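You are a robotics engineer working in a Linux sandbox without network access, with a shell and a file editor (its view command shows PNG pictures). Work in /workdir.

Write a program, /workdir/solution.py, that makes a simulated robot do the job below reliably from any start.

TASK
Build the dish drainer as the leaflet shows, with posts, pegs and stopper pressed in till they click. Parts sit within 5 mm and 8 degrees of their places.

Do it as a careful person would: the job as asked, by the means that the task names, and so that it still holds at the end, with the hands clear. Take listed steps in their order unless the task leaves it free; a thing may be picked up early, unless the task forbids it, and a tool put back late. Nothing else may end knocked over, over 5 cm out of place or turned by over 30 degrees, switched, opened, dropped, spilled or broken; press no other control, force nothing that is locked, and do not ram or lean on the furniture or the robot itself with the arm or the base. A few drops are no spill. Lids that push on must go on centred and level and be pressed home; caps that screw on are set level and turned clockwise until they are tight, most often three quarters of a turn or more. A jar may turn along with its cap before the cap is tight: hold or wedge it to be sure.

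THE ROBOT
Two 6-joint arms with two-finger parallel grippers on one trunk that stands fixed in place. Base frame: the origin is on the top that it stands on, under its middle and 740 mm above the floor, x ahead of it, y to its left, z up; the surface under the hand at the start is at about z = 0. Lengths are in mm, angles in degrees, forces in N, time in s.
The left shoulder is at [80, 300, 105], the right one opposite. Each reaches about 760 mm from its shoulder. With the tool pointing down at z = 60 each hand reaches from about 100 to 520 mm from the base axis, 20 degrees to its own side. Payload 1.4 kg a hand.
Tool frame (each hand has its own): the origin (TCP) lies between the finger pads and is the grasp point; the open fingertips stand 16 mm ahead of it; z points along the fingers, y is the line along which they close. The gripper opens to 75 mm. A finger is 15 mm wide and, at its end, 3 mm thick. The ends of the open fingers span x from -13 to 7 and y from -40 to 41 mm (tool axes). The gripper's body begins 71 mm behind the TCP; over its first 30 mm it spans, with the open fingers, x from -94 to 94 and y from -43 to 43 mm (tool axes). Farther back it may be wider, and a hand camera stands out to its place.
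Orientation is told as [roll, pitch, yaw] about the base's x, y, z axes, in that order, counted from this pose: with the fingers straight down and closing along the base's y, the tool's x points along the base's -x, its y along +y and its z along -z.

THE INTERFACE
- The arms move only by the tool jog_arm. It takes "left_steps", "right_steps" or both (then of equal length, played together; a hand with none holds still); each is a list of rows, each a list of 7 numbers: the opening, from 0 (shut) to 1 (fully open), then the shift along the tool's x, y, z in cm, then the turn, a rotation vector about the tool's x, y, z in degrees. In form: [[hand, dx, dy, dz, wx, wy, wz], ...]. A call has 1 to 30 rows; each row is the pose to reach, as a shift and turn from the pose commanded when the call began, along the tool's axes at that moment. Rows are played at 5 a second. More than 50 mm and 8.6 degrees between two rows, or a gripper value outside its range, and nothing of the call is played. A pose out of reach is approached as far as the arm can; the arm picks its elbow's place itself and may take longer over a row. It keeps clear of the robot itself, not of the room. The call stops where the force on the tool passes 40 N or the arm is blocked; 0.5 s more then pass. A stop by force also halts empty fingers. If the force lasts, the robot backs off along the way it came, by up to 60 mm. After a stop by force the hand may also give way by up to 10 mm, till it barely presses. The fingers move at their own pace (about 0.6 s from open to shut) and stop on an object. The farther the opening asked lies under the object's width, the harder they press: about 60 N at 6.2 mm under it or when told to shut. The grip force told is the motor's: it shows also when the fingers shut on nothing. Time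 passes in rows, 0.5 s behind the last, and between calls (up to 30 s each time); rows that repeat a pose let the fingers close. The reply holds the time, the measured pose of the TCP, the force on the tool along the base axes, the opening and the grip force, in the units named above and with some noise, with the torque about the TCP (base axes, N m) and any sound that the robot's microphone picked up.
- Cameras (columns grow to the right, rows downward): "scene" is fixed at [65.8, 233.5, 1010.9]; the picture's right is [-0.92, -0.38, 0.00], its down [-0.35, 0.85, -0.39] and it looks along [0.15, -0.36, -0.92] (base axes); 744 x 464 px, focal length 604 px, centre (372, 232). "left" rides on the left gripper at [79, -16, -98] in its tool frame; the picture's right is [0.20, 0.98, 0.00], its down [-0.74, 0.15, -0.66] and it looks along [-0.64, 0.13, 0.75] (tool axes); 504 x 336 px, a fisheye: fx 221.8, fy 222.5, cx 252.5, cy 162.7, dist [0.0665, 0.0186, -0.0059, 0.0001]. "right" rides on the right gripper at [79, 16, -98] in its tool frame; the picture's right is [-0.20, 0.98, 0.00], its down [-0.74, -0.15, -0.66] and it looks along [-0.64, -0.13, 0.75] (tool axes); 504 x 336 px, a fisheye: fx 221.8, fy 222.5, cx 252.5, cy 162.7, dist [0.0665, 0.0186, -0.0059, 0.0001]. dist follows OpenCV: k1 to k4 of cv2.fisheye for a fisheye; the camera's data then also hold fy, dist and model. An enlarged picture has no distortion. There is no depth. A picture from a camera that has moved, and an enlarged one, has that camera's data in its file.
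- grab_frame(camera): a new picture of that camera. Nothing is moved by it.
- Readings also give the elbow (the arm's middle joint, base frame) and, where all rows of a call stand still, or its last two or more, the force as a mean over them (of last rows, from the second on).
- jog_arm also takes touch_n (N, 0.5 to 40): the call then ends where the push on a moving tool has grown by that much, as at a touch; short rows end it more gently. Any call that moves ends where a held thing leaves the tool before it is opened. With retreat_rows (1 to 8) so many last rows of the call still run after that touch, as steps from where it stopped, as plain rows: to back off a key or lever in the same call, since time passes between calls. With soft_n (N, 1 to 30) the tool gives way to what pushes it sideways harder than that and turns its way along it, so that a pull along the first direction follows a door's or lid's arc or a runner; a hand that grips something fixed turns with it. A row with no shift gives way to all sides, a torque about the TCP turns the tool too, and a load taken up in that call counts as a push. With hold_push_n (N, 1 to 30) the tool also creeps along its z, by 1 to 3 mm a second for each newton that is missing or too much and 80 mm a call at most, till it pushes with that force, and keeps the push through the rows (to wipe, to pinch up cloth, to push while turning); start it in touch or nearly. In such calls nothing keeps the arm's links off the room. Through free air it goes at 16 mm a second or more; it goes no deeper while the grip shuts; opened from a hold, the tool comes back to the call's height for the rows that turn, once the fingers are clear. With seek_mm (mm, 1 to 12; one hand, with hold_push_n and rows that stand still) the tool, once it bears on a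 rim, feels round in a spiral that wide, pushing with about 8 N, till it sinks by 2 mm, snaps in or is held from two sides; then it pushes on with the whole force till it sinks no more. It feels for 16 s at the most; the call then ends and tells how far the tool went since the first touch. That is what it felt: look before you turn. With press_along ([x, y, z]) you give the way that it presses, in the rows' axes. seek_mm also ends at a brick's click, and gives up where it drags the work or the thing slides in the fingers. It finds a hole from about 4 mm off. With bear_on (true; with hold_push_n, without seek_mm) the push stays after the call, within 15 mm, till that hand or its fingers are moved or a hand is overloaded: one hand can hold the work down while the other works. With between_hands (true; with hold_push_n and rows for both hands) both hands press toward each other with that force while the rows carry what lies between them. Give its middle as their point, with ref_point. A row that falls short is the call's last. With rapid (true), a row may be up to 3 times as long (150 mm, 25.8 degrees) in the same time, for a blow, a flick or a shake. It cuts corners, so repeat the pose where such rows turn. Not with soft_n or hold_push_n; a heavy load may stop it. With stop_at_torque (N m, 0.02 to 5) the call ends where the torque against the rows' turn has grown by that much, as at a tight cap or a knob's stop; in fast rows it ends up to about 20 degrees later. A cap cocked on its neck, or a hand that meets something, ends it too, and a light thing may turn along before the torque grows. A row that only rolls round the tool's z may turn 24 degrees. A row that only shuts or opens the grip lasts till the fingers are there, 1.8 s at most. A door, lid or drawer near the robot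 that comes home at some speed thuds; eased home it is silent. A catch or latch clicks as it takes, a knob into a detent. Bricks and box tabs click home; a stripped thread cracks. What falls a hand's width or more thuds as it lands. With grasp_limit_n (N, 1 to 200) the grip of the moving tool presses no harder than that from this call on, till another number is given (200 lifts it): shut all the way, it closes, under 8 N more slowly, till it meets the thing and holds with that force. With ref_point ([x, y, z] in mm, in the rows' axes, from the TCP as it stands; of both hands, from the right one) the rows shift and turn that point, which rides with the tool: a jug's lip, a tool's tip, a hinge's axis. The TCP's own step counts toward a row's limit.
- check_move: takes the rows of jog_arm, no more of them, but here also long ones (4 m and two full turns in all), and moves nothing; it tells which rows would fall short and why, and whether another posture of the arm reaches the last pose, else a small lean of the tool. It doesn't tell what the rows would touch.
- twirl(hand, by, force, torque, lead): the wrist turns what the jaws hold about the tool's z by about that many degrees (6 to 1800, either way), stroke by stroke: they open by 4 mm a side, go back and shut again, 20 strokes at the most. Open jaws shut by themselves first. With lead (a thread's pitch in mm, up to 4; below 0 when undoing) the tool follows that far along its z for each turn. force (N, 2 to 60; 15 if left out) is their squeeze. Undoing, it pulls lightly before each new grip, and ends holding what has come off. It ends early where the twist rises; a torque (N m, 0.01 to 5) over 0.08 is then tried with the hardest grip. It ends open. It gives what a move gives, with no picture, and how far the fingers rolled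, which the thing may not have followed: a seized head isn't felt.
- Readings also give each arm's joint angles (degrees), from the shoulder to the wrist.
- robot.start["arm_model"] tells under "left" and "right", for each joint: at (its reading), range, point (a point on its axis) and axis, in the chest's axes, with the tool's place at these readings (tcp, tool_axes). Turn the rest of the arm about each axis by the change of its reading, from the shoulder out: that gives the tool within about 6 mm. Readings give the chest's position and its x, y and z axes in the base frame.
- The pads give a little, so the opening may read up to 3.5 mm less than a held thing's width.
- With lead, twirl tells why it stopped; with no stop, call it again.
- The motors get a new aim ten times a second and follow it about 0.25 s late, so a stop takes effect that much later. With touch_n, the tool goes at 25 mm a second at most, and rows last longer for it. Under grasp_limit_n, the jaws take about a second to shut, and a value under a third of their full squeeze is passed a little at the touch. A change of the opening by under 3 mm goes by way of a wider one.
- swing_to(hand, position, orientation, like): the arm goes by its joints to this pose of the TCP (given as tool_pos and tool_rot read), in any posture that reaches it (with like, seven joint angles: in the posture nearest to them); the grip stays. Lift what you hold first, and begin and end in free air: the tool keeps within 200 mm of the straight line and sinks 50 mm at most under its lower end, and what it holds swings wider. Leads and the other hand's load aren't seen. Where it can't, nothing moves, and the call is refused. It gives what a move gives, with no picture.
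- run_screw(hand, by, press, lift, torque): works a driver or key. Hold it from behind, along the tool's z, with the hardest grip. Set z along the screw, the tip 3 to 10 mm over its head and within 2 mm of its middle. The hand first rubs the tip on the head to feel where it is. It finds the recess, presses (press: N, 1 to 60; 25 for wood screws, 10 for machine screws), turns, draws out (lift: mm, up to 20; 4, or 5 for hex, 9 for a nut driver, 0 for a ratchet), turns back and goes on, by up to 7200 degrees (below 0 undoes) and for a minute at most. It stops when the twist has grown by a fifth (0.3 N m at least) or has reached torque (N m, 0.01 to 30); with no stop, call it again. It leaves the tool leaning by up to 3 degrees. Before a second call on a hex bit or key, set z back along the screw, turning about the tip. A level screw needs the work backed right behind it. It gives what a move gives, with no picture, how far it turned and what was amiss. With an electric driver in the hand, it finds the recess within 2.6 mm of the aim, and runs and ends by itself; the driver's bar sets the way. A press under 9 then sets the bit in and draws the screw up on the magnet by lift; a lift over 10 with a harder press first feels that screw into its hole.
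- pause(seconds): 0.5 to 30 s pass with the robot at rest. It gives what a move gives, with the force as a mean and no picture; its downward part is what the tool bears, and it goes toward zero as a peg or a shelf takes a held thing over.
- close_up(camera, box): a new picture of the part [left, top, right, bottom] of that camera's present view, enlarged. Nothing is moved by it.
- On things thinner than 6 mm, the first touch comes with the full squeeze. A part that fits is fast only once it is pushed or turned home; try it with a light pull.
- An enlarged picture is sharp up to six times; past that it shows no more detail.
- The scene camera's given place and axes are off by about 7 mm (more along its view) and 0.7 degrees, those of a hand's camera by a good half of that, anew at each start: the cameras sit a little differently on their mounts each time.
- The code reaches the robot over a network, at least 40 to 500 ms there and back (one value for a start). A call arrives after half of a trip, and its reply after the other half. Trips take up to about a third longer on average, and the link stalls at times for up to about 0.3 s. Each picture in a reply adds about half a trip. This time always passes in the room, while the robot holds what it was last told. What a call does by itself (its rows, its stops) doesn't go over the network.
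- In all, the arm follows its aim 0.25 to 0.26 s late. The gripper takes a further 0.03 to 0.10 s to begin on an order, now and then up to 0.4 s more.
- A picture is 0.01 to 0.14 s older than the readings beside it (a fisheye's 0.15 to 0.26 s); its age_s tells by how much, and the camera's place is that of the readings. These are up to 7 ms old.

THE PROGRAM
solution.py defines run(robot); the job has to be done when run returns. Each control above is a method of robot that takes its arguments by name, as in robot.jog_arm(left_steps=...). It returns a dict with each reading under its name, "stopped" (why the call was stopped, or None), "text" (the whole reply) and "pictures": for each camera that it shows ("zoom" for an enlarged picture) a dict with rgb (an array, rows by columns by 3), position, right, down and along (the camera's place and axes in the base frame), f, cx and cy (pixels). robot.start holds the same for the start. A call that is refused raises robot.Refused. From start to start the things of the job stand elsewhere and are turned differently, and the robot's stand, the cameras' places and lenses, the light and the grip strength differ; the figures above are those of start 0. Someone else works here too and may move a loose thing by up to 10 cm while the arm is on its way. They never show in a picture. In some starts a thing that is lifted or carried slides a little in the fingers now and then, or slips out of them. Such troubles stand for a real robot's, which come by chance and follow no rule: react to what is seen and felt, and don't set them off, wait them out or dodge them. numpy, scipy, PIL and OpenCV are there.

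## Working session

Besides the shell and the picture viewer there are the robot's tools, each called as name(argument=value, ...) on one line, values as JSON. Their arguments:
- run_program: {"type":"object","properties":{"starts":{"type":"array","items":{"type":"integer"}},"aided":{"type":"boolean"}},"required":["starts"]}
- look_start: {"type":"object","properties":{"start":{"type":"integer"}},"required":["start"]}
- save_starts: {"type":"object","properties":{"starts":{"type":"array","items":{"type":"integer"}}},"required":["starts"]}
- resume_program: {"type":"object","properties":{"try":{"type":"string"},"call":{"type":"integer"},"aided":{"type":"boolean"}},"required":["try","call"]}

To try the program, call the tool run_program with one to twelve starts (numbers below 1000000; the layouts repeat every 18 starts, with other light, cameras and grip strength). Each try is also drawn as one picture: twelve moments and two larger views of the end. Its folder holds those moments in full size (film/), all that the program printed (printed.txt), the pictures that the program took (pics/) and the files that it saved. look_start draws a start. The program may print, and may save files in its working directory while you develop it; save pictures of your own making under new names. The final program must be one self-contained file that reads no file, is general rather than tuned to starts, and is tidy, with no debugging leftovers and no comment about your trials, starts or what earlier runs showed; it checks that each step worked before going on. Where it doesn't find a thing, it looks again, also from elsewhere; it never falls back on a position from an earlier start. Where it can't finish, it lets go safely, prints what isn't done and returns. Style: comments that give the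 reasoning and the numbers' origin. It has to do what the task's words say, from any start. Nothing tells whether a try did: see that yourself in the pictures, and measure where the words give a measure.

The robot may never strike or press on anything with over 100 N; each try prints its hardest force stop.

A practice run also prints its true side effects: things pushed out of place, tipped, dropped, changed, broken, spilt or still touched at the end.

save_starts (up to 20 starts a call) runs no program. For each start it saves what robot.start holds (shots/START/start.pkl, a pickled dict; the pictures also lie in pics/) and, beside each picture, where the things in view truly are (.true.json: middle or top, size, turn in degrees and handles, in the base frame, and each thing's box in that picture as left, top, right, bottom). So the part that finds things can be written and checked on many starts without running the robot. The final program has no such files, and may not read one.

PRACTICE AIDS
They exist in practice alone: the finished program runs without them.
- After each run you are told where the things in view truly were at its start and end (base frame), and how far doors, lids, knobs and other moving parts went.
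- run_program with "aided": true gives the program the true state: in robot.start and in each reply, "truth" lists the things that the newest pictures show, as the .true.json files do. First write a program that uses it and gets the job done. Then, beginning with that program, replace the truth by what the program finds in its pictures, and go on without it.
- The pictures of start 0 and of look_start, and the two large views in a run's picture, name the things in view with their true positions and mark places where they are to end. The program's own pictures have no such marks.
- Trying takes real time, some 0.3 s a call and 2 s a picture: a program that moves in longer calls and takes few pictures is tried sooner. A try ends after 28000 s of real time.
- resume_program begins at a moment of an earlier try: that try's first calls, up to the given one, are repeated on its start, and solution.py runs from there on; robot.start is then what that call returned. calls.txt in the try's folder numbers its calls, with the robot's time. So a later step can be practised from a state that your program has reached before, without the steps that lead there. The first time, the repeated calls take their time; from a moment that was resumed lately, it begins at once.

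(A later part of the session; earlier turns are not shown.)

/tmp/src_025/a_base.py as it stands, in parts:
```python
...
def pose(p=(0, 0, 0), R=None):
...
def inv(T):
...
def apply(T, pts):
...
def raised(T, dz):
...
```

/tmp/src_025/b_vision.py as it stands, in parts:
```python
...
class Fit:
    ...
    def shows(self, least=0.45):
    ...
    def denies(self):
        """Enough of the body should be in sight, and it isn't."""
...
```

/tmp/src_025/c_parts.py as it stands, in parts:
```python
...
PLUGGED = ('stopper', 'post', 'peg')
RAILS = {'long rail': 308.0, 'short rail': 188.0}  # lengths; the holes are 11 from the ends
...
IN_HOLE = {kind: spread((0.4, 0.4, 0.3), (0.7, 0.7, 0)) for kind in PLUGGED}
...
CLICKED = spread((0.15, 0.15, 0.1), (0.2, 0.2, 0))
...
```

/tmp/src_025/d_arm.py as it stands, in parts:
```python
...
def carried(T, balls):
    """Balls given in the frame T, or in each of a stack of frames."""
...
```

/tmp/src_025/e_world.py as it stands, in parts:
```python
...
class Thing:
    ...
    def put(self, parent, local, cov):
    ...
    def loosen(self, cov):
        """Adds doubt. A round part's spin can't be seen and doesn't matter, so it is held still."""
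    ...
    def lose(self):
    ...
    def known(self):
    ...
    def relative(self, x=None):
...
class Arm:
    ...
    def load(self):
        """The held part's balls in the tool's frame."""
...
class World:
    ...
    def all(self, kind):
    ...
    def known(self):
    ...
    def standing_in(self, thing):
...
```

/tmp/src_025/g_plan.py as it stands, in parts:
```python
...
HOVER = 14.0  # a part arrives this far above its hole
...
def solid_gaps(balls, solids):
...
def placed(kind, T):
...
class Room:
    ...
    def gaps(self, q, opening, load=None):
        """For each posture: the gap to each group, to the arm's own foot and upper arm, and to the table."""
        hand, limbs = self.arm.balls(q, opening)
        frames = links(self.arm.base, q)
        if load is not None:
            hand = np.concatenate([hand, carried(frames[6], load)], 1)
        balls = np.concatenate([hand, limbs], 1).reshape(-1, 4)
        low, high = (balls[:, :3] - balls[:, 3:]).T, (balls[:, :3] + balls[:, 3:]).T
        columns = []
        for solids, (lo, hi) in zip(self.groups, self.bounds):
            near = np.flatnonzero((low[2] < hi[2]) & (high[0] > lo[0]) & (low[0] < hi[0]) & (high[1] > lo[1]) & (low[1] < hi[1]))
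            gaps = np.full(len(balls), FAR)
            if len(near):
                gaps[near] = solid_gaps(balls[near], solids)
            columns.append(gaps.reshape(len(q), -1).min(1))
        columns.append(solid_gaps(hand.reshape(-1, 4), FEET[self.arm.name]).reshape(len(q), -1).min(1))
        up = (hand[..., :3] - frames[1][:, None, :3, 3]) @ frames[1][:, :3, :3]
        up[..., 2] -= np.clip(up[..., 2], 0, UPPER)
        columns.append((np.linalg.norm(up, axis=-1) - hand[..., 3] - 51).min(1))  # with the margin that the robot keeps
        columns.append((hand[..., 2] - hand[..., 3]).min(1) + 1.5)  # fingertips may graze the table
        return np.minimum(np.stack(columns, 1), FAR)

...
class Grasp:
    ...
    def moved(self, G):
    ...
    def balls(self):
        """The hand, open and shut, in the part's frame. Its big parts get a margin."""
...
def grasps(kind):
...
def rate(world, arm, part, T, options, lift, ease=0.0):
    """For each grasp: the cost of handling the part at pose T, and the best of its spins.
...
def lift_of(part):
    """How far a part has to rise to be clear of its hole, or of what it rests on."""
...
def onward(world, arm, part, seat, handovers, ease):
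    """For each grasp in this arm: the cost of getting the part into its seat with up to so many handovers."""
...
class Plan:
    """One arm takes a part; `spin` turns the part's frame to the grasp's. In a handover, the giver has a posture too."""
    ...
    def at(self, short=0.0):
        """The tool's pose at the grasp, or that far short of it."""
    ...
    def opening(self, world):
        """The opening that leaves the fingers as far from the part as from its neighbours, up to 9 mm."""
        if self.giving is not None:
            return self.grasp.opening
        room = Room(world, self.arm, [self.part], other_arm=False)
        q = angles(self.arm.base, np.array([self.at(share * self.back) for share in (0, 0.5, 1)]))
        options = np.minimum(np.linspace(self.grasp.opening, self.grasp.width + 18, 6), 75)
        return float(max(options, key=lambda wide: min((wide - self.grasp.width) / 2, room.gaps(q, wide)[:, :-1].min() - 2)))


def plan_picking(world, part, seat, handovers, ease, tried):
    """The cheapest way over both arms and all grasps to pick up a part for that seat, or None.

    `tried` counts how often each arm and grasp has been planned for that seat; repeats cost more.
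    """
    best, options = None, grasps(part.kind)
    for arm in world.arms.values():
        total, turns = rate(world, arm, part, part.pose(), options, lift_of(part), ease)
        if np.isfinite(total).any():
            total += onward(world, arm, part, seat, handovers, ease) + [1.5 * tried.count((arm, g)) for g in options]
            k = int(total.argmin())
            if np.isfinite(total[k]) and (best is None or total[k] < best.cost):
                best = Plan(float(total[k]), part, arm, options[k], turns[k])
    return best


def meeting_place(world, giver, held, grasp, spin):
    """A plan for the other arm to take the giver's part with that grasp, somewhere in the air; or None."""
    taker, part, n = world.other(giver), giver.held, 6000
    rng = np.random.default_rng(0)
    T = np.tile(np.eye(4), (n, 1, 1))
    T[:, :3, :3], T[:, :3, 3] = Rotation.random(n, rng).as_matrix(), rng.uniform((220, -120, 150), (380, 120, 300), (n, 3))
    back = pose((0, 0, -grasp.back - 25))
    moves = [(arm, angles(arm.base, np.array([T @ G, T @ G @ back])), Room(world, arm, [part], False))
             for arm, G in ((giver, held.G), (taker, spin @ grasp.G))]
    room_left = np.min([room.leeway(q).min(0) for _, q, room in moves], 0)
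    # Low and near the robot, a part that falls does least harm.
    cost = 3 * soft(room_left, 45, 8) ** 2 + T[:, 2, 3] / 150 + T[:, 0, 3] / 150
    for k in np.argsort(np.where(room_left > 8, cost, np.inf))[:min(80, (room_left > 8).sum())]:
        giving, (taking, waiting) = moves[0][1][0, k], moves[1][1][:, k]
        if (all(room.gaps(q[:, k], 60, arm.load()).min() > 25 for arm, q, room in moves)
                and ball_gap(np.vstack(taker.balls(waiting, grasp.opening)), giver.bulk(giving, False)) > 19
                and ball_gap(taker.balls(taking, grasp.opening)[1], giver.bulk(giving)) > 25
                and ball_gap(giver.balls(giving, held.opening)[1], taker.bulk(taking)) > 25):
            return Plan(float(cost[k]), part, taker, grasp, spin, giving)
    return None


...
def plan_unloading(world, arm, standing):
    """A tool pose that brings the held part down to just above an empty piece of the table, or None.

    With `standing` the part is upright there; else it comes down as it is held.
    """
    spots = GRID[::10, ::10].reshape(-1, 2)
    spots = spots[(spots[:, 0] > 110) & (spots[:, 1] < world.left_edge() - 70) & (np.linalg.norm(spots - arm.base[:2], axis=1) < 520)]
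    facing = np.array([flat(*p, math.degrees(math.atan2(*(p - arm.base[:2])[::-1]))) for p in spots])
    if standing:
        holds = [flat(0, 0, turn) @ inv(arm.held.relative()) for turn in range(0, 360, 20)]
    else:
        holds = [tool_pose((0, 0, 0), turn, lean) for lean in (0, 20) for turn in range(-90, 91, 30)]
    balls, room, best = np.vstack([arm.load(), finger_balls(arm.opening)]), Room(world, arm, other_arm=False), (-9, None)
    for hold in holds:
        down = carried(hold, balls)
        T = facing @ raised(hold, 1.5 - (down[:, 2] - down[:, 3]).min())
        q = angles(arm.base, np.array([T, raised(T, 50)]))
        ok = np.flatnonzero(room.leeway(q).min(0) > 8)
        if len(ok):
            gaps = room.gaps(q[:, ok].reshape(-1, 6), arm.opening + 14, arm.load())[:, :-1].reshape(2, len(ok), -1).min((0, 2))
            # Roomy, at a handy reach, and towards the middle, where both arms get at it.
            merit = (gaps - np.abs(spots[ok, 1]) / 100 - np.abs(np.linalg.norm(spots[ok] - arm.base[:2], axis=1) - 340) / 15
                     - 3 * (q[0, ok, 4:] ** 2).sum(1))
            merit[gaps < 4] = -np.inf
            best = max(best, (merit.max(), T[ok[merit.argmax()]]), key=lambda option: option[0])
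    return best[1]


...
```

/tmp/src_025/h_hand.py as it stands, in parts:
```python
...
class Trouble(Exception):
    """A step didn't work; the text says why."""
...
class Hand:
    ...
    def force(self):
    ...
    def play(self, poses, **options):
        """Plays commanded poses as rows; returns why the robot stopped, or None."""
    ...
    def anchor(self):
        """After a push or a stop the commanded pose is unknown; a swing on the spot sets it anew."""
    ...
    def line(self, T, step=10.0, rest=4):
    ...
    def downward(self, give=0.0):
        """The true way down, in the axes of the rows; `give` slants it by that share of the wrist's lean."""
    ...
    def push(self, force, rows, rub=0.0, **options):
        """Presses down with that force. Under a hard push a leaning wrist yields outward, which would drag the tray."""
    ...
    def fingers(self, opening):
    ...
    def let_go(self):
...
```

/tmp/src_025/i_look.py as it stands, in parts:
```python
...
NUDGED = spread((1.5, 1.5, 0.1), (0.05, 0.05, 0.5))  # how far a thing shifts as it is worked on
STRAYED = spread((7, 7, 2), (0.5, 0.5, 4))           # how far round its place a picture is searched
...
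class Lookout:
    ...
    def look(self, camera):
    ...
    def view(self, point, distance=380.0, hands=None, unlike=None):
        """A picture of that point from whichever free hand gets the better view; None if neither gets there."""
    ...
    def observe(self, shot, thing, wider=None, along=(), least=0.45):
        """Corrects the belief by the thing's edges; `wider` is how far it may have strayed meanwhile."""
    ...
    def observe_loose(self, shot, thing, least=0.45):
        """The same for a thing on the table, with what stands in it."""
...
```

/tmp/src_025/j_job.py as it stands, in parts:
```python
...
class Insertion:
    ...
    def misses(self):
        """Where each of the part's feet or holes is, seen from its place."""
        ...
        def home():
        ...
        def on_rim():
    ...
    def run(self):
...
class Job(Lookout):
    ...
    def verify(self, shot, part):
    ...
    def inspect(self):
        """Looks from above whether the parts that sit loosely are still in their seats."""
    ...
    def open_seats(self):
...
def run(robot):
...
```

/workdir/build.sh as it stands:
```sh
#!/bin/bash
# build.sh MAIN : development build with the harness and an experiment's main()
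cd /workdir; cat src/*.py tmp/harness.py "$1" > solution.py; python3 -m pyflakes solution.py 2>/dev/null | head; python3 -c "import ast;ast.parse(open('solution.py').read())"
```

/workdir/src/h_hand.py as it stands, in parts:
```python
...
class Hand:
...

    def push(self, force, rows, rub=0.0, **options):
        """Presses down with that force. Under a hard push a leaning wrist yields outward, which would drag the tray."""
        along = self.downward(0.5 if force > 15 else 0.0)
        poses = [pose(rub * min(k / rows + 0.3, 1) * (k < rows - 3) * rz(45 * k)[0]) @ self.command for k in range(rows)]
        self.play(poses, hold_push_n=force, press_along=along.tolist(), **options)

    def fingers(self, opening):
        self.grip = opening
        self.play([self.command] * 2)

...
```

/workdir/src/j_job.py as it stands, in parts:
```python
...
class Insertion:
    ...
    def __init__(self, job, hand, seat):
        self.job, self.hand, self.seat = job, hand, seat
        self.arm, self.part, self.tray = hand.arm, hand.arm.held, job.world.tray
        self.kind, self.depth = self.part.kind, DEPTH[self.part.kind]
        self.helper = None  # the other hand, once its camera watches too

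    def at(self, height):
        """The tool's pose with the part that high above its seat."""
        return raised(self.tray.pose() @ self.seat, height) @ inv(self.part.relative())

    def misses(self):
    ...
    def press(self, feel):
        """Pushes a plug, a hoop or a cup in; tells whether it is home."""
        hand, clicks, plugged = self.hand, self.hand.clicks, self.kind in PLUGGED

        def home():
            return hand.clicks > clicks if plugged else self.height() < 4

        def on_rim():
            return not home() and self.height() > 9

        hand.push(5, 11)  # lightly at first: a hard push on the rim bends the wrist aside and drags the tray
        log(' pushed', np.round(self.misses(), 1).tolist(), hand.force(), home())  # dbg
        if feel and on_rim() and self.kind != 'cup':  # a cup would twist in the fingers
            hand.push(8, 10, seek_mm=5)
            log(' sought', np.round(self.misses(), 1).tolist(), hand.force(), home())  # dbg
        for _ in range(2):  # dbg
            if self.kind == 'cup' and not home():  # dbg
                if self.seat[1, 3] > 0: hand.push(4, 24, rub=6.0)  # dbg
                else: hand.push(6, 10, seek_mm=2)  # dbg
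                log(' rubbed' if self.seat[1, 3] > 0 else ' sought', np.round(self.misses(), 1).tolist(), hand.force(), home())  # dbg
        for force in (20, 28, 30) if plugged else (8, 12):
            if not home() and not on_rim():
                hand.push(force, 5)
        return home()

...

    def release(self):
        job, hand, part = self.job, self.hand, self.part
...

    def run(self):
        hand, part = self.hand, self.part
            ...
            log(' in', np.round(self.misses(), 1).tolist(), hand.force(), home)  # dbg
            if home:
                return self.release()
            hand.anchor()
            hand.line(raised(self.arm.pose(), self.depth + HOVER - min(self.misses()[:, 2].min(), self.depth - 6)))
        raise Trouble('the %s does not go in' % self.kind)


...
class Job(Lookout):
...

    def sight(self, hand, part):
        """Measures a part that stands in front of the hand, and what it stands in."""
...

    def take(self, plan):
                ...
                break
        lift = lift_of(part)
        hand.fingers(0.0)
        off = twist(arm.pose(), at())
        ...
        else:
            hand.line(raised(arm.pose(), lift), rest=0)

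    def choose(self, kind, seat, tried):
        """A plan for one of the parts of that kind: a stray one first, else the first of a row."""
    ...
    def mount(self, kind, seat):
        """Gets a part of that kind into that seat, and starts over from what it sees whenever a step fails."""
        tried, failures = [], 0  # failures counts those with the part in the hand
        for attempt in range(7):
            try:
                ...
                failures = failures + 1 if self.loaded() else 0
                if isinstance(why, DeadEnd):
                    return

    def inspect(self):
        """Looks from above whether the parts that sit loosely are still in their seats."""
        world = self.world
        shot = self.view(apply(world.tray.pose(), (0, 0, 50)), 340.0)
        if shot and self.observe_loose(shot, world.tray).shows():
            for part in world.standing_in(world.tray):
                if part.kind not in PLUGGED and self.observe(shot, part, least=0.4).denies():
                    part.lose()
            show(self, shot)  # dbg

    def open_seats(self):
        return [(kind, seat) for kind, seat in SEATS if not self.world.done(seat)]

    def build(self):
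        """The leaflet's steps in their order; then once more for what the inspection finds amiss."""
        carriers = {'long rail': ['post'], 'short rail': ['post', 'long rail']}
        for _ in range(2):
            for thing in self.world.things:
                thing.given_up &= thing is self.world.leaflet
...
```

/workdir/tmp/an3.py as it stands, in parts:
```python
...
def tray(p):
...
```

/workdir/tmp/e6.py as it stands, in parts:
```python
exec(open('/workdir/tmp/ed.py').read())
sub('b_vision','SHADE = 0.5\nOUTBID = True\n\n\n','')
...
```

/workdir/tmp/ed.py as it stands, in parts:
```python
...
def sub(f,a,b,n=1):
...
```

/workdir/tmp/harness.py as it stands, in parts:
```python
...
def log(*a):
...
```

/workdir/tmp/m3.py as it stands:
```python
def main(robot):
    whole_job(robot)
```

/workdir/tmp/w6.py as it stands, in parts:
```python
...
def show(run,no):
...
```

View /workdir/tmp/a.png

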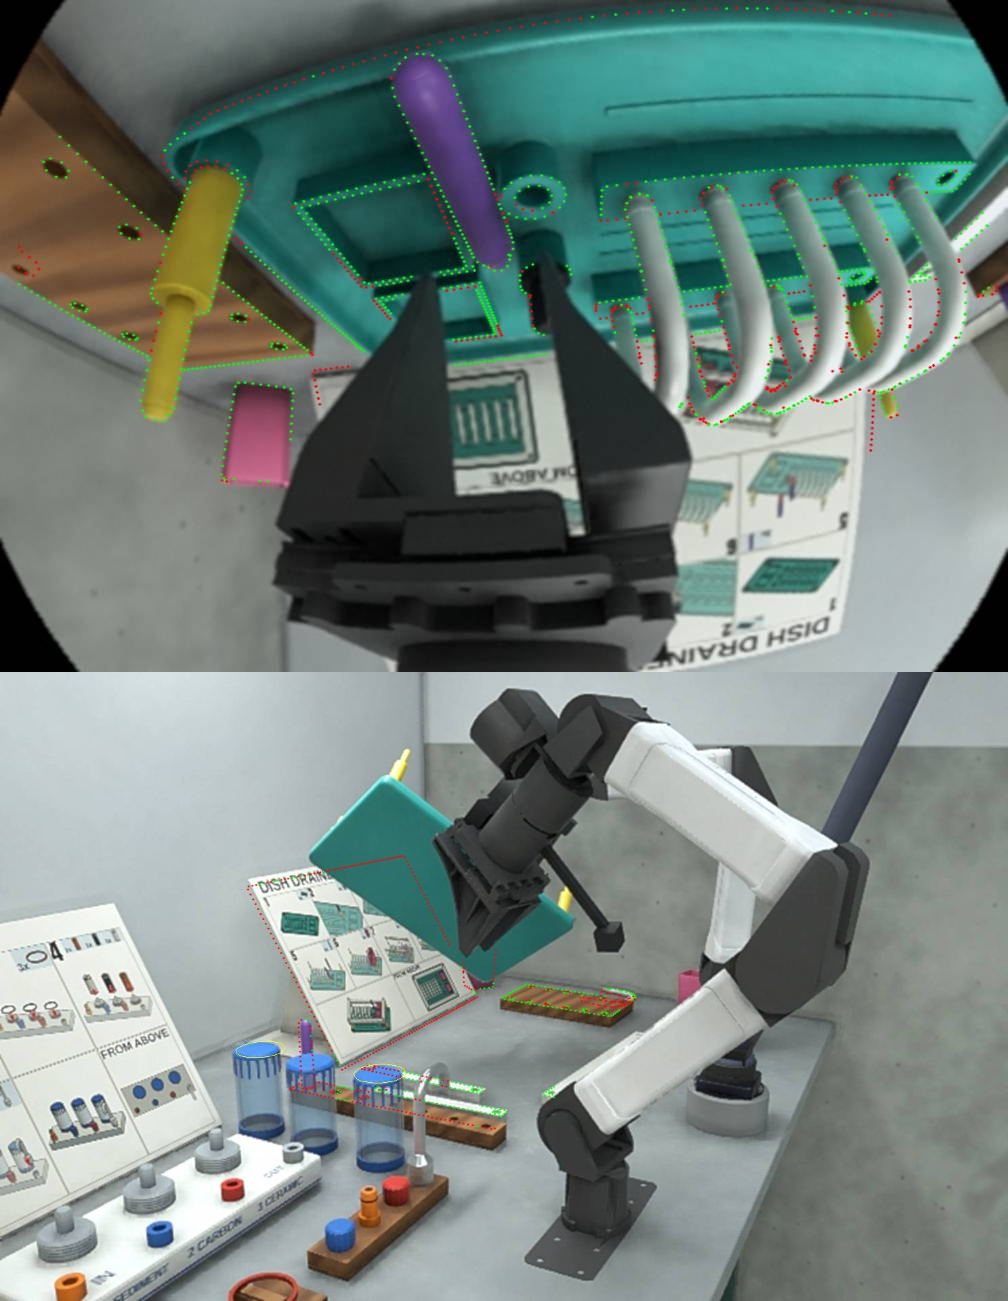

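```bash
cd /workdir; cat tmp/ed.py; cat > tmp/e1.py <<'EOF'
exec(open('/workdir/tmp/ed.py').read())
# table gap for the wrist's links, and set-down honours it
sub('g_plan', """        columns.append((hand[..., 2] - hand[..., 3]).min(1) + 1.5)  # fingertips may graze the table
""", """        # Fingertips may graze the table; the big parts stay well above it.
        columns.append((balls[:, 2] - balls[:, 3] + np.where(balls[:, 3] < 15, 1.5, -6)).reshape(len(q), -1).min(1))
""")
sub('g_plan', """            gaps = room.gaps(q[:, ok].reshape(-1, 6), arm.opening + 14, arm.load())[:, :-1].reshape(2, len(ok), -1).min((0, 2))
""", """            gaps = room.gaps(q[:, ok].reshape(-1, 6), arm.opening + 14, arm.load()).reshape(2, len(ok), -1).min(0)
            gaps = np.where(gaps[:, -1] > 1, gaps[:, :-1].min(1), 0)
""")
# no grip round a neighbour
sub('g_plan', """        return float(max(options, key=lambda wide: min((wide - self.grasp.width) / 2, room.gaps(q, wide)[:, :-1].min() - 2)))
""", """        return float(max(options, key=lambda wide: min((wide - self.grasp.width) / 2, room.gaps(q, wide)[:, :-1].min() - 2)))

    def pinches_more(self, world):
        \"\"\"Whether the fingertips would also shut on something beside the part, such as a wall of the tray.\"\"\"
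        half = self.opening(world) / 2
        between = carried(self.at(), [(0, y, 13, 0.5) for y in np.linspace(-half, half, 40)])
        return any(solid_gaps(between, placed(t.kind, t.pose())).min() < 0 for t in world.known() if t is not self.part)
""")
between('g_plan', "    best, options = None, grasps(part.kind)\n", "def meeting_place", """    plans, options = [], grasps(part.kind)
    for arm in world.arms.values():
        total, turns = rate(world, arm, part, part.pose(), options, lift_of(part), ease)
        if np.isfinite(total).any():
            total += onward(world, arm, part, seat, handovers, ease) + [1.5 * tried.count((arm, g)) for g in options]
            plans += [Plan(float(total[k]), part, arm, options[k], turns[k]) for k in np.flatnonzero(np.isfinite(total))]
    return next((plan for plan in sorted(plans, key=lambda plan: plan.cost) if not plan.pinches_more(world)), None)


""")
# cups
between('j_job', "        if feel and on_rim() and self.kind != 'cup':", "        for force in (20, 28, 30)", """        if self.kind == 'cup' and not home():  # it hangs on a corner; a wider search would twist it in the fingers
            hand.push(6, 10, seek_mm=2)
            log(' sought', np.round(self.misses(), 1).tolist(), hand.force(), home())  # dbg
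        elif feel and on_rim():
            hand.push(8, 10, seek_mm=5)
            log(' sought', np.round(self.misses(), 1).tolist(), hand.force(), home())  # dbg
""")
between('h_hand', "    def push(self, force, rows, rub=0.0, **options):", "    def fingers(", """    def push(self, force, rows, **options):
        \"\"\"Presses down with that force. Under a hard push a leaning wrist yields outward, which would drag the tray.\"\"\"
        along = self.downward(0.5 if force > 15 else 0.0)
        self.play([self.command] * rows, hold_push_n=force, press_along=along.tolist(), **options)

""")
EOF
python3 tmp/e1.py; grep -n "def sub" -A12 tmp/ed.py | head -0; sed -n '/def plan_picking/,/def meeting/p' src/g_plan.py
```

```text
def _p(f): return f if '/' in f else '/workdir/src/'+f+('' if f.endswith('.py') else '.py')
def sub(f,a,b,n=1):
    f=_p(f); s=open(f).read(); assert a in s,(f,a); open(f,'w').write(s.replace(a,b) if n==0 else s.replace(a,b,n))
def between(f,a,b,new):
    """replace from the start of a up to (not including) b"""
    f=_p(f); s=open(f).read(); i=s.index(a); j=len(s) if b is None else s.index(b,i+1); open(f,'w').write(s[:i]+new+s[j:])
def plan_picking(world, part, seat, handovers, ease, tried):
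    """The cheapest way over both arms and all grasps to pick up a part for that seat, or None.

    `tried` counts how often each arm and grasp has been planned for that seat; repeats cost more.
    """
    plans, options = [], grasps(part.kind)
    for arm in world.arms.values():
        total, turns = rate(world, arm, part, part.pose(), options, lift_of(part), ease)
        if np.isfinite(total).any():
            total += onward(world, arm, part, seat, handovers, ease) + [1.5 * tried.count((arm, g)) for g in options]
            plans += [Plan(float(total[k]), part, arm, options[k], turns[k]) for k in np.flatnonzero(np.isfinite(total))]
    return next((plan for plan in sorted(plans, key=lambda plan: plan.cost) if not plan.pinches_more(world)), None)


def meeting_place(world, giver, held, grasp, spin):
```

```bash
cd /workdir; cat > tmp/e2.py <<'EOF'
exec(open('/workdir/tmp/ed.py').read())
sub('j_job', """        self.helper = None  # the other hand, once its camera watches too
""", """        self.helper = None  # the other hand, once its camera watches too
        self.clicks = hand.clicks

    def clicked(self):
        return self.hand.clicks > self.clicks
""")
sub('j_job', """        hand, clicks, plugged = self.hand, self.hand.clicks, self.kind in PLUGGED

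        def home():
            return hand.clicks > clicks if plugged else self.height() < 4
""", """        hand, plugged = self.hand, self.kind in PLUGGED

        def home():
            return self.clicked() if plugged else self.height() < 4
""")
between('j_job', "    def release(self):", "    def run(self):", """    def back_out(self):
        \"\"\"Lifts the part for another try; tells whether it came free. A plug that doesn't is fast, click or no click.\"\"\"
        self.hand.anchor()
        height = self.depth + HOVER - min(self.misses()[:, 2].min(), self.depth - 6)
        return self.job.lift(self.hand, height, doubtful=self.kind in PLUGGED and self.height() < 6)

    def release(self):
        job, hand, part = self.job, self.hand, self.part
        back = hand.grasp.moved(inv(part.relative())).back
        proven = self.kind in PLUGGED and self.clicked()
        hand.let_go()
        part.put(self.tray, self.seat, CLICKED if self.kind in PLUGGED else IN_HOLE[self.kind])
        part.home = True
        if self.kind not in RAILS:
            hand.anchor()
        hand.line(self.arm.pose() @ pose((0, 0, -back)), rest=0 if proven else 4)
        self.tray.loosen(NUDGED)
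        if not proven:
            shot = job.look(hand.name)
            job.observe(shot, self.tray, STRAYED, least=0.4)
            job.verify(shot, part)
            show(job, shot)  # dbg

""")
sub('j_job', """            if home:
                return self.release()
            hand.anchor()
            hand.line(raised(self.arm.pose(), self.depth + HOVER - min(self.misses()[:, 2].min(), self.depth - 6)))
""", """            if home or not self.back_out():
                return self.release()
""")
sub('j_job', """    def sight(self, hand, part):""", """    def lift(self, hand, height, doubtful, rest=4):
        \"\"\"Raises the held part; tells whether it came free. If the tray comes along, both are set down again.\"\"\"
        there, tray = hand.arm.pose(), self.world.tray
        hand.line(raised(there, height), rest=4 if doubtful else rest)
        if doubtful and self.observe_loose(self.look(hand.name), tray, 0.4).denies():
            log(' STUCK')  # dbg
            hand.line(there, rest=0)
            tray.loosen(3 * NUDGED)
            return False
        return True

    def sight(self, hand, part):""")
sub('j_job', """        lift = lift_of(part)
        hand.fingers(0.0)""", """        height, on_tray = lift_of(part), part.astray and (np.abs((inv(self.world.tray.pose()) @ part.pose())[:2, 3]) < 170).all()
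        hand.fingers(0.0)""")
sub('j_job', """        else:
            hand.line(raised(arm.pose(), lift), rest=0)
""", """        elif not self.lift(hand, height, on_tray, rest=0):
            hand.let_go()
            part.lose()
            raise Trouble('the %s is caught in the tray' % part.kind)
""")
# inspection: a second look from elsewhere before a part counts as gone
between('j_job', "    def inspect(self):", "    def open_seats(self):", """    def inspect(self):
        \"\"\"Looks whether the parts that sit loosely are still in their seats; in case of doubt, also from another side.\"\"\"
        world, eye = self.world, None
        doubted = [part for part in world.standing_in(world.tray) if part.kind not in PLUGGED]
        for _ in range(2):
            shot = self.view(apply(world.tray.pose(), (0, 0, 50)), 340.0, unlike=eye)
            if not shot or not self.observe_loose(shot, world.tray, 0.4).shows(0.4):
                return
            fits = [self.observe(shot, part, least=0.4) for part in doubted]
            show(self, shot)  # dbg
            doubted = [part for part, fit in zip(doubted, fits) if (fit.denies() if eye is None else not fit.shows(0.4))]
            if not doubted:
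                return
            eye = shot.pose()[:3, 3]
        for part in doubted:
            part.lose()

""")
# the same trouble over and over
sub('j_job', """        tried, failures = [], 0  # failures counts those with the part in the hand
""", """        tried, troubles, failures = [], [], 0  # failures counts those with the part in the hand
""")
sub('j_job', """                if isinstance(why, DeadEnd):
                    return
""", """                troubles.append(str(why))
                if isinstance(why, DeadEnd) or troubles.count(str(why)) == 4:
                    return
""")
EOF
python3 tmp/e2.py; ./build.sh tmp/m3.py; cat tmp/t6.py | head -40; cat src/a_base.py | head -30
```

```text
exec(open('/workdir/tmp/pre.py').read())
log=lambda *a:None
import time
L=pickle.load(open('/workdir/tmp/layouts.pkl','rb'))
def job_of(i):
    job=Job(types.SimpleNamespace(start=start(i))); w=job.world; l=L[i]
    for t,T in zip(w.things,l['things']):
        if T is not None: t.put(None,T,spread(1,.2))
    st=w.all('stopper')[0]
    if not st.known: st.put(None,flat(*{12:(467,233),16:(150,-265),1:(200,100),2:(150,-60),5:(100,-230),6:(150,-200)}[i]),spread(1,.2))
    w.wall_rays=w.rays_to([(100,l['wall'],0),(500,l['wall'],0)]); x0=280 if i in(3,4,5,17) else 316; w.jar_rays=w.rays_to([np.array([x0+86*k,l['wall']+790,105]) for k in range(3)])
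    return job
def setq(arm,q):
    arm.q=arm.reading_for(q); arm.lever=arm.levers(arm.q)
if __name__=='__main__':
  for i in map(int,sys.argv[1:]) if sys.argv[1:] else range(18):
    job=job_of(i); w=job.world; out=[]; t0=time.time(); slow=0
    for kind,S in SEATS:
        t1=time.time()
        try:
            pl=job.choose(kind,S,[]); p=pl.part; arm=pl.arm; lean=math.degrees(math.acos(min(1,-pl.grasp.G[2,2])))
            s='%s%s%.0f/%.0f'%(kind[:2],arm.name[0].upper(),lean,pl.cost)
            p.put(arm,inv(pl.grasp.G),GRIPPED); arm.held=p; arm.opening=pl.grasp.width
            c,turns=rate_putting(w,arm,p,S,[pl.grasp],3.0)
            if np.isfinite(c[0]):
                setq(arm,angles(arm.base,raised(w.tray.pose()@S@turns[0],DEPTH[kind]+HOVER)@pl.grasp.G))
                hand=job.hands[arm.name]; ins=Insertion(job,hand,S@turns[0]); own=arm.camera.pose()[:3,3]
                v=vantage(w,w.other(arm),ins.watched()[0],1,280.0,own)
                if v is None:
                    v=vantage(w,w.other(arm),ins.watched()[0],1,420.0,own); s+='(far)' if v else '(NOVIEW)'
            else: s+='(HO)'
            arm.held=None; arm.opening=75
            out.append(s)
        except Trouble as e: p=[p for p in w.all(kind) if not p.home][0]; out.append(kind[:2]+'-----')
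        p.put(w.tray,S,IN_HOLE[kind]); p.home=True; slow=max(slow,time.time()-t1)
    print(i,' '.join(out),round(time.time()-t0),round(slow,1),flush=True)
import copy
import math
from functools import cache, cached_property

import numpy as np
import cv2
from scipy.linalg import block_diag
from scipy.spatial.distance import cdist
from scipy.spatial.transform import Rotation

# ---------------------------------------------------------------- rigid motions


def rot(vec):
    """Rotation matrix of a rotation vector in radians."""
    return cv2.Rodrigues(np.asarray(vec, float).reshape(3, 1))[0]


def rotvec(R):
    v = 0.5 * np.array([R[2, 1] - R[1, 2], R[0, 2] - R[2, 0], R[1, 0] - R[0, 1]])
    sine, cosine = math.sqrt(v @ v), 0.5 * (R[0, 0] + R[1, 1] + R[2, 2] - 1)
    if cosine < -0.9:  # near half a turn, v loses the axis
        return Rotation.from_matrix(R[:3, :3]).as_rotvec()
    return v * math.atan2(sine, cosine) / max(sine, 1e-15)


def pose(p=(0, 0, 0), R=None):
    T = np.eye(4)
    T[:3, 3] = p
    if R is not None:
```

```bash
cd /workdir; export OMP_NUM_THREADS=1 OPENBLAS_NUM_THREADS=1; (python3 tmp/t6.py 0 1 2 3 4 5 6 7 8 > tmp/t6a.txt 2>&1 &  python3 tmp/t6.py 9 10 11 12 13 14 15 16 17 > tmp/t6b.txt 2>&1; wait); cat tmp/t6a.txt tmp/t6b.txt | cut -c1-250
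```

```text
0 stR10/0 hoR10/1 hoR10/2 hoR10/2 hoR20/2 hoR20/3 hoR18/4 poR28/1 poR28/1 poL20/0 poL20/0 peR42/3 peL35/2 cuR12/1 cuR12/2 loR35/4 loR12/1 shR24/3 shL12/1 20 2.7
1 stR10/0 hoR18/1 hoR10/2 hoR20/3 hoR20/3 hoR20/3 hoR18/4 poR28/1 poR35/2 poL20/0 poL20/0 peR50/5 peL35/2 cuR24/4 cuR35/4 loR35/5 loR12/1 shR12/3 shL35/3 17 2.6
2 stR10/0 hoR20/1 hoR20/2 hoR20/2 hoR20/2 hoR30/3 hoR18/3 poR20/1(far) poR28/1 poR28/1 poL28/1 peR35/3 peR42/3 cuR24/2 cuR0/3 loR15/5(far) loR0/2 shR12/2(far) shR12/1 13 2.0
3 stR10/0(far) hoR10/0 hoR10/1 hoR10/1 hoR20/2 hoR20/2 hoR20/3 poR20/0(far) poR10/0(far) poR10/0 poR20/0 peR20/1(far) peR20/0 cuR12/1(far) cuR35/8(far) loR15/3 loR0/2(NOVIEW) shR12/2(far) shR12/2 14 2.6
4 stR10/0(far) hoR25/1(far) hoR20/1 hoR20/1 hoR20/2 hoR20/2 hoR20/2 poR20/1(NOVIEW) poR28/1(NOVIEW) poR20/1 poR35/2 peR20/1(far) peR28/1 cuR12/1(far) cuR12/2(far) loR15/4 loR15/3(NOVIEW) shR12/2(far) shR12/1 14 2.3
5 stR20/10 hoR20/1 hoR20/2 hoR20/2 hoR20/2 hoR20/2 hoR20/2 poR20/0(far) poR20/0 poR20/0 poR28/1 peR28/1 peR35/2 cuR12/2 cuR12/5 loR15/4(far) loR0/2 shR12/2(far) shR12/1 22 5.0
6 stR10/0 hoR10/1 hoR20/2 hoR20/2 hoR30/3 hoR25/4 hoR25/4 poR20/0(far) poR10/0(far) poR20/0 poR28/1 peR20/1(far) peR20/1 cuR24/2(far) cuR12/2(far) loR30/6 loR0/3 shR12/2(NOVIEW) shR12/1 17 3.2
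7 stR20/1 hoR10/0 hoR10/2 hoR10/2 hoR20/2 hoR20/3 hoR15/3 poR20/1(far) poR20/1 poR20/1 poL20/0 peR28/1 peR28/1 cuR24/2 cuR45/29(HO) loR15/4(far) loR0/2 shR12/2(far) shR12/1 16 2.0
8 stL20/28 hoR20/1 hoR20/2 hoR20/2 hoR20/2 hoR20/3 hoR18/4 poR50/6 poL35/3 poL28/1 poL28/1 peL42/4 peL28/1 cuR12/2 cuR12/5 loR35/4 loR12/1 shR35/4 shL12/1 13 2.4
9 stR10/0 hoR20/1 hoR20/2 hoR10/1 hoR10/1 hoR10/2 hoR20/2 poR20/1(far) poR20/1 poR20/1 poL20/0 peR28/2 peR35/2 cuR0/3(far) cuR0/3 loR30/5(far) loR0/2 shR12/2(far) shR12/1 16 2.3
10 stR10/0 hoR18/1 hoR10/3 hoR18/4 hoR18/4 hoR18/4 hoR18/4 poR35/2 poL35/2 poL20/0 poL20/0 peL35/3 peL28/1 cuR12/2 cuR12/2 loR35/4 loR12/1 shR35/5 shL45/7 15 2.8
11 stR10/0 hoR10/0 hoR10/1 hoR20/2 hoR20/2 hoR30/3 hoR18/3 poR20/1(far) poR20/1(far) poR20/1 poR35/2 peR20/1(far) peR20/1 cuR12/2(far) cuR35/3(far) loR30/7(NOVIEW) loR0/2 shR12/2(far) shR12/2 13 1.4
12 stL28/17 hoR10/1 hoR10/2 hoR10/2 hoR10/3 hoR20/3 hoR20/3 poR28/1 poL35/2(NOVIEW) poL20/0 poL20/0 peL42/4 peL28/1 cuR12/1 cuR12/3 loR24/2 loR12/1 shR24/4 shL12/1 15 3.1
13 stR10/0 hoR10/0 hoR10/1 hoR20/2 hoR20/2 hoR30/3 hoR18/3 poR20/1(far) poR20/1(far) poR20/0 poR20/1 peR20/1 peR20/1 cuR45/6(far) cuR35/8(far) loR15/4 loR0/2(far) shR12/2(far) shR12/1 14 1.6
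14 stR20/1 hoR18/1 hoR20/3 hoR20/3 hoR18/4 hoR18/4 hoR25/5 poR50/11 poR35/2 poL20/0 poL20/0 peL35/2 peL20/1 cuR0/3 cuR0/4 loR35/4 loR12/1 shR35/8 shL12/1 19 3.7
15 stR10/0 hoR30/1 hoR20/2 hoR20/2 hoR20/2 hoR30/3 hoR30/3 poR20/0(far) poR20/0(far) poR20/0 poR20/0 peR20/1(far) peR28/1 cuR12/2(far) cuR12/2(far) loR30/7(NOVIEW) loR0/2 shR24/3(NOVIEW) shR12/2 15 3.2
16 stR10/4 hoR20/1 hoR20/2 hoR20/2 hoR30/3 hoR25/4 hoR25/4 poR20/1(far) poR10/1 poR20/1 poR20/1 peR20/1(far) peR20/1 cuR12/2(far) cuR35/4 loR30/6(far) loR0/2 shR24/3(NOVIEW) shR12/2 16 1.9
17 stR42/8 hoR20/1 hoR20/2 hoR20/2 hoR20/2 hoR20/2 hoR20/2 poR20/1(far) poR20/1 poR20/0 poL20/0 peR28/1 peR28/1 cuR12/1 cuR35/4 loR15/4(far) loR0/2 shR12/2(far) shR12/1 16 2.3
```

```bash
cd /workdir; ./build.sh tmp/m3.py; rm -rf /tmp/src_026; cp -r src /tmp/src_026; df -h /workdir | tail -1; du -sh runs
```

```text
/dev/vda        252G   57G   25G  70% /
55G	runs
```

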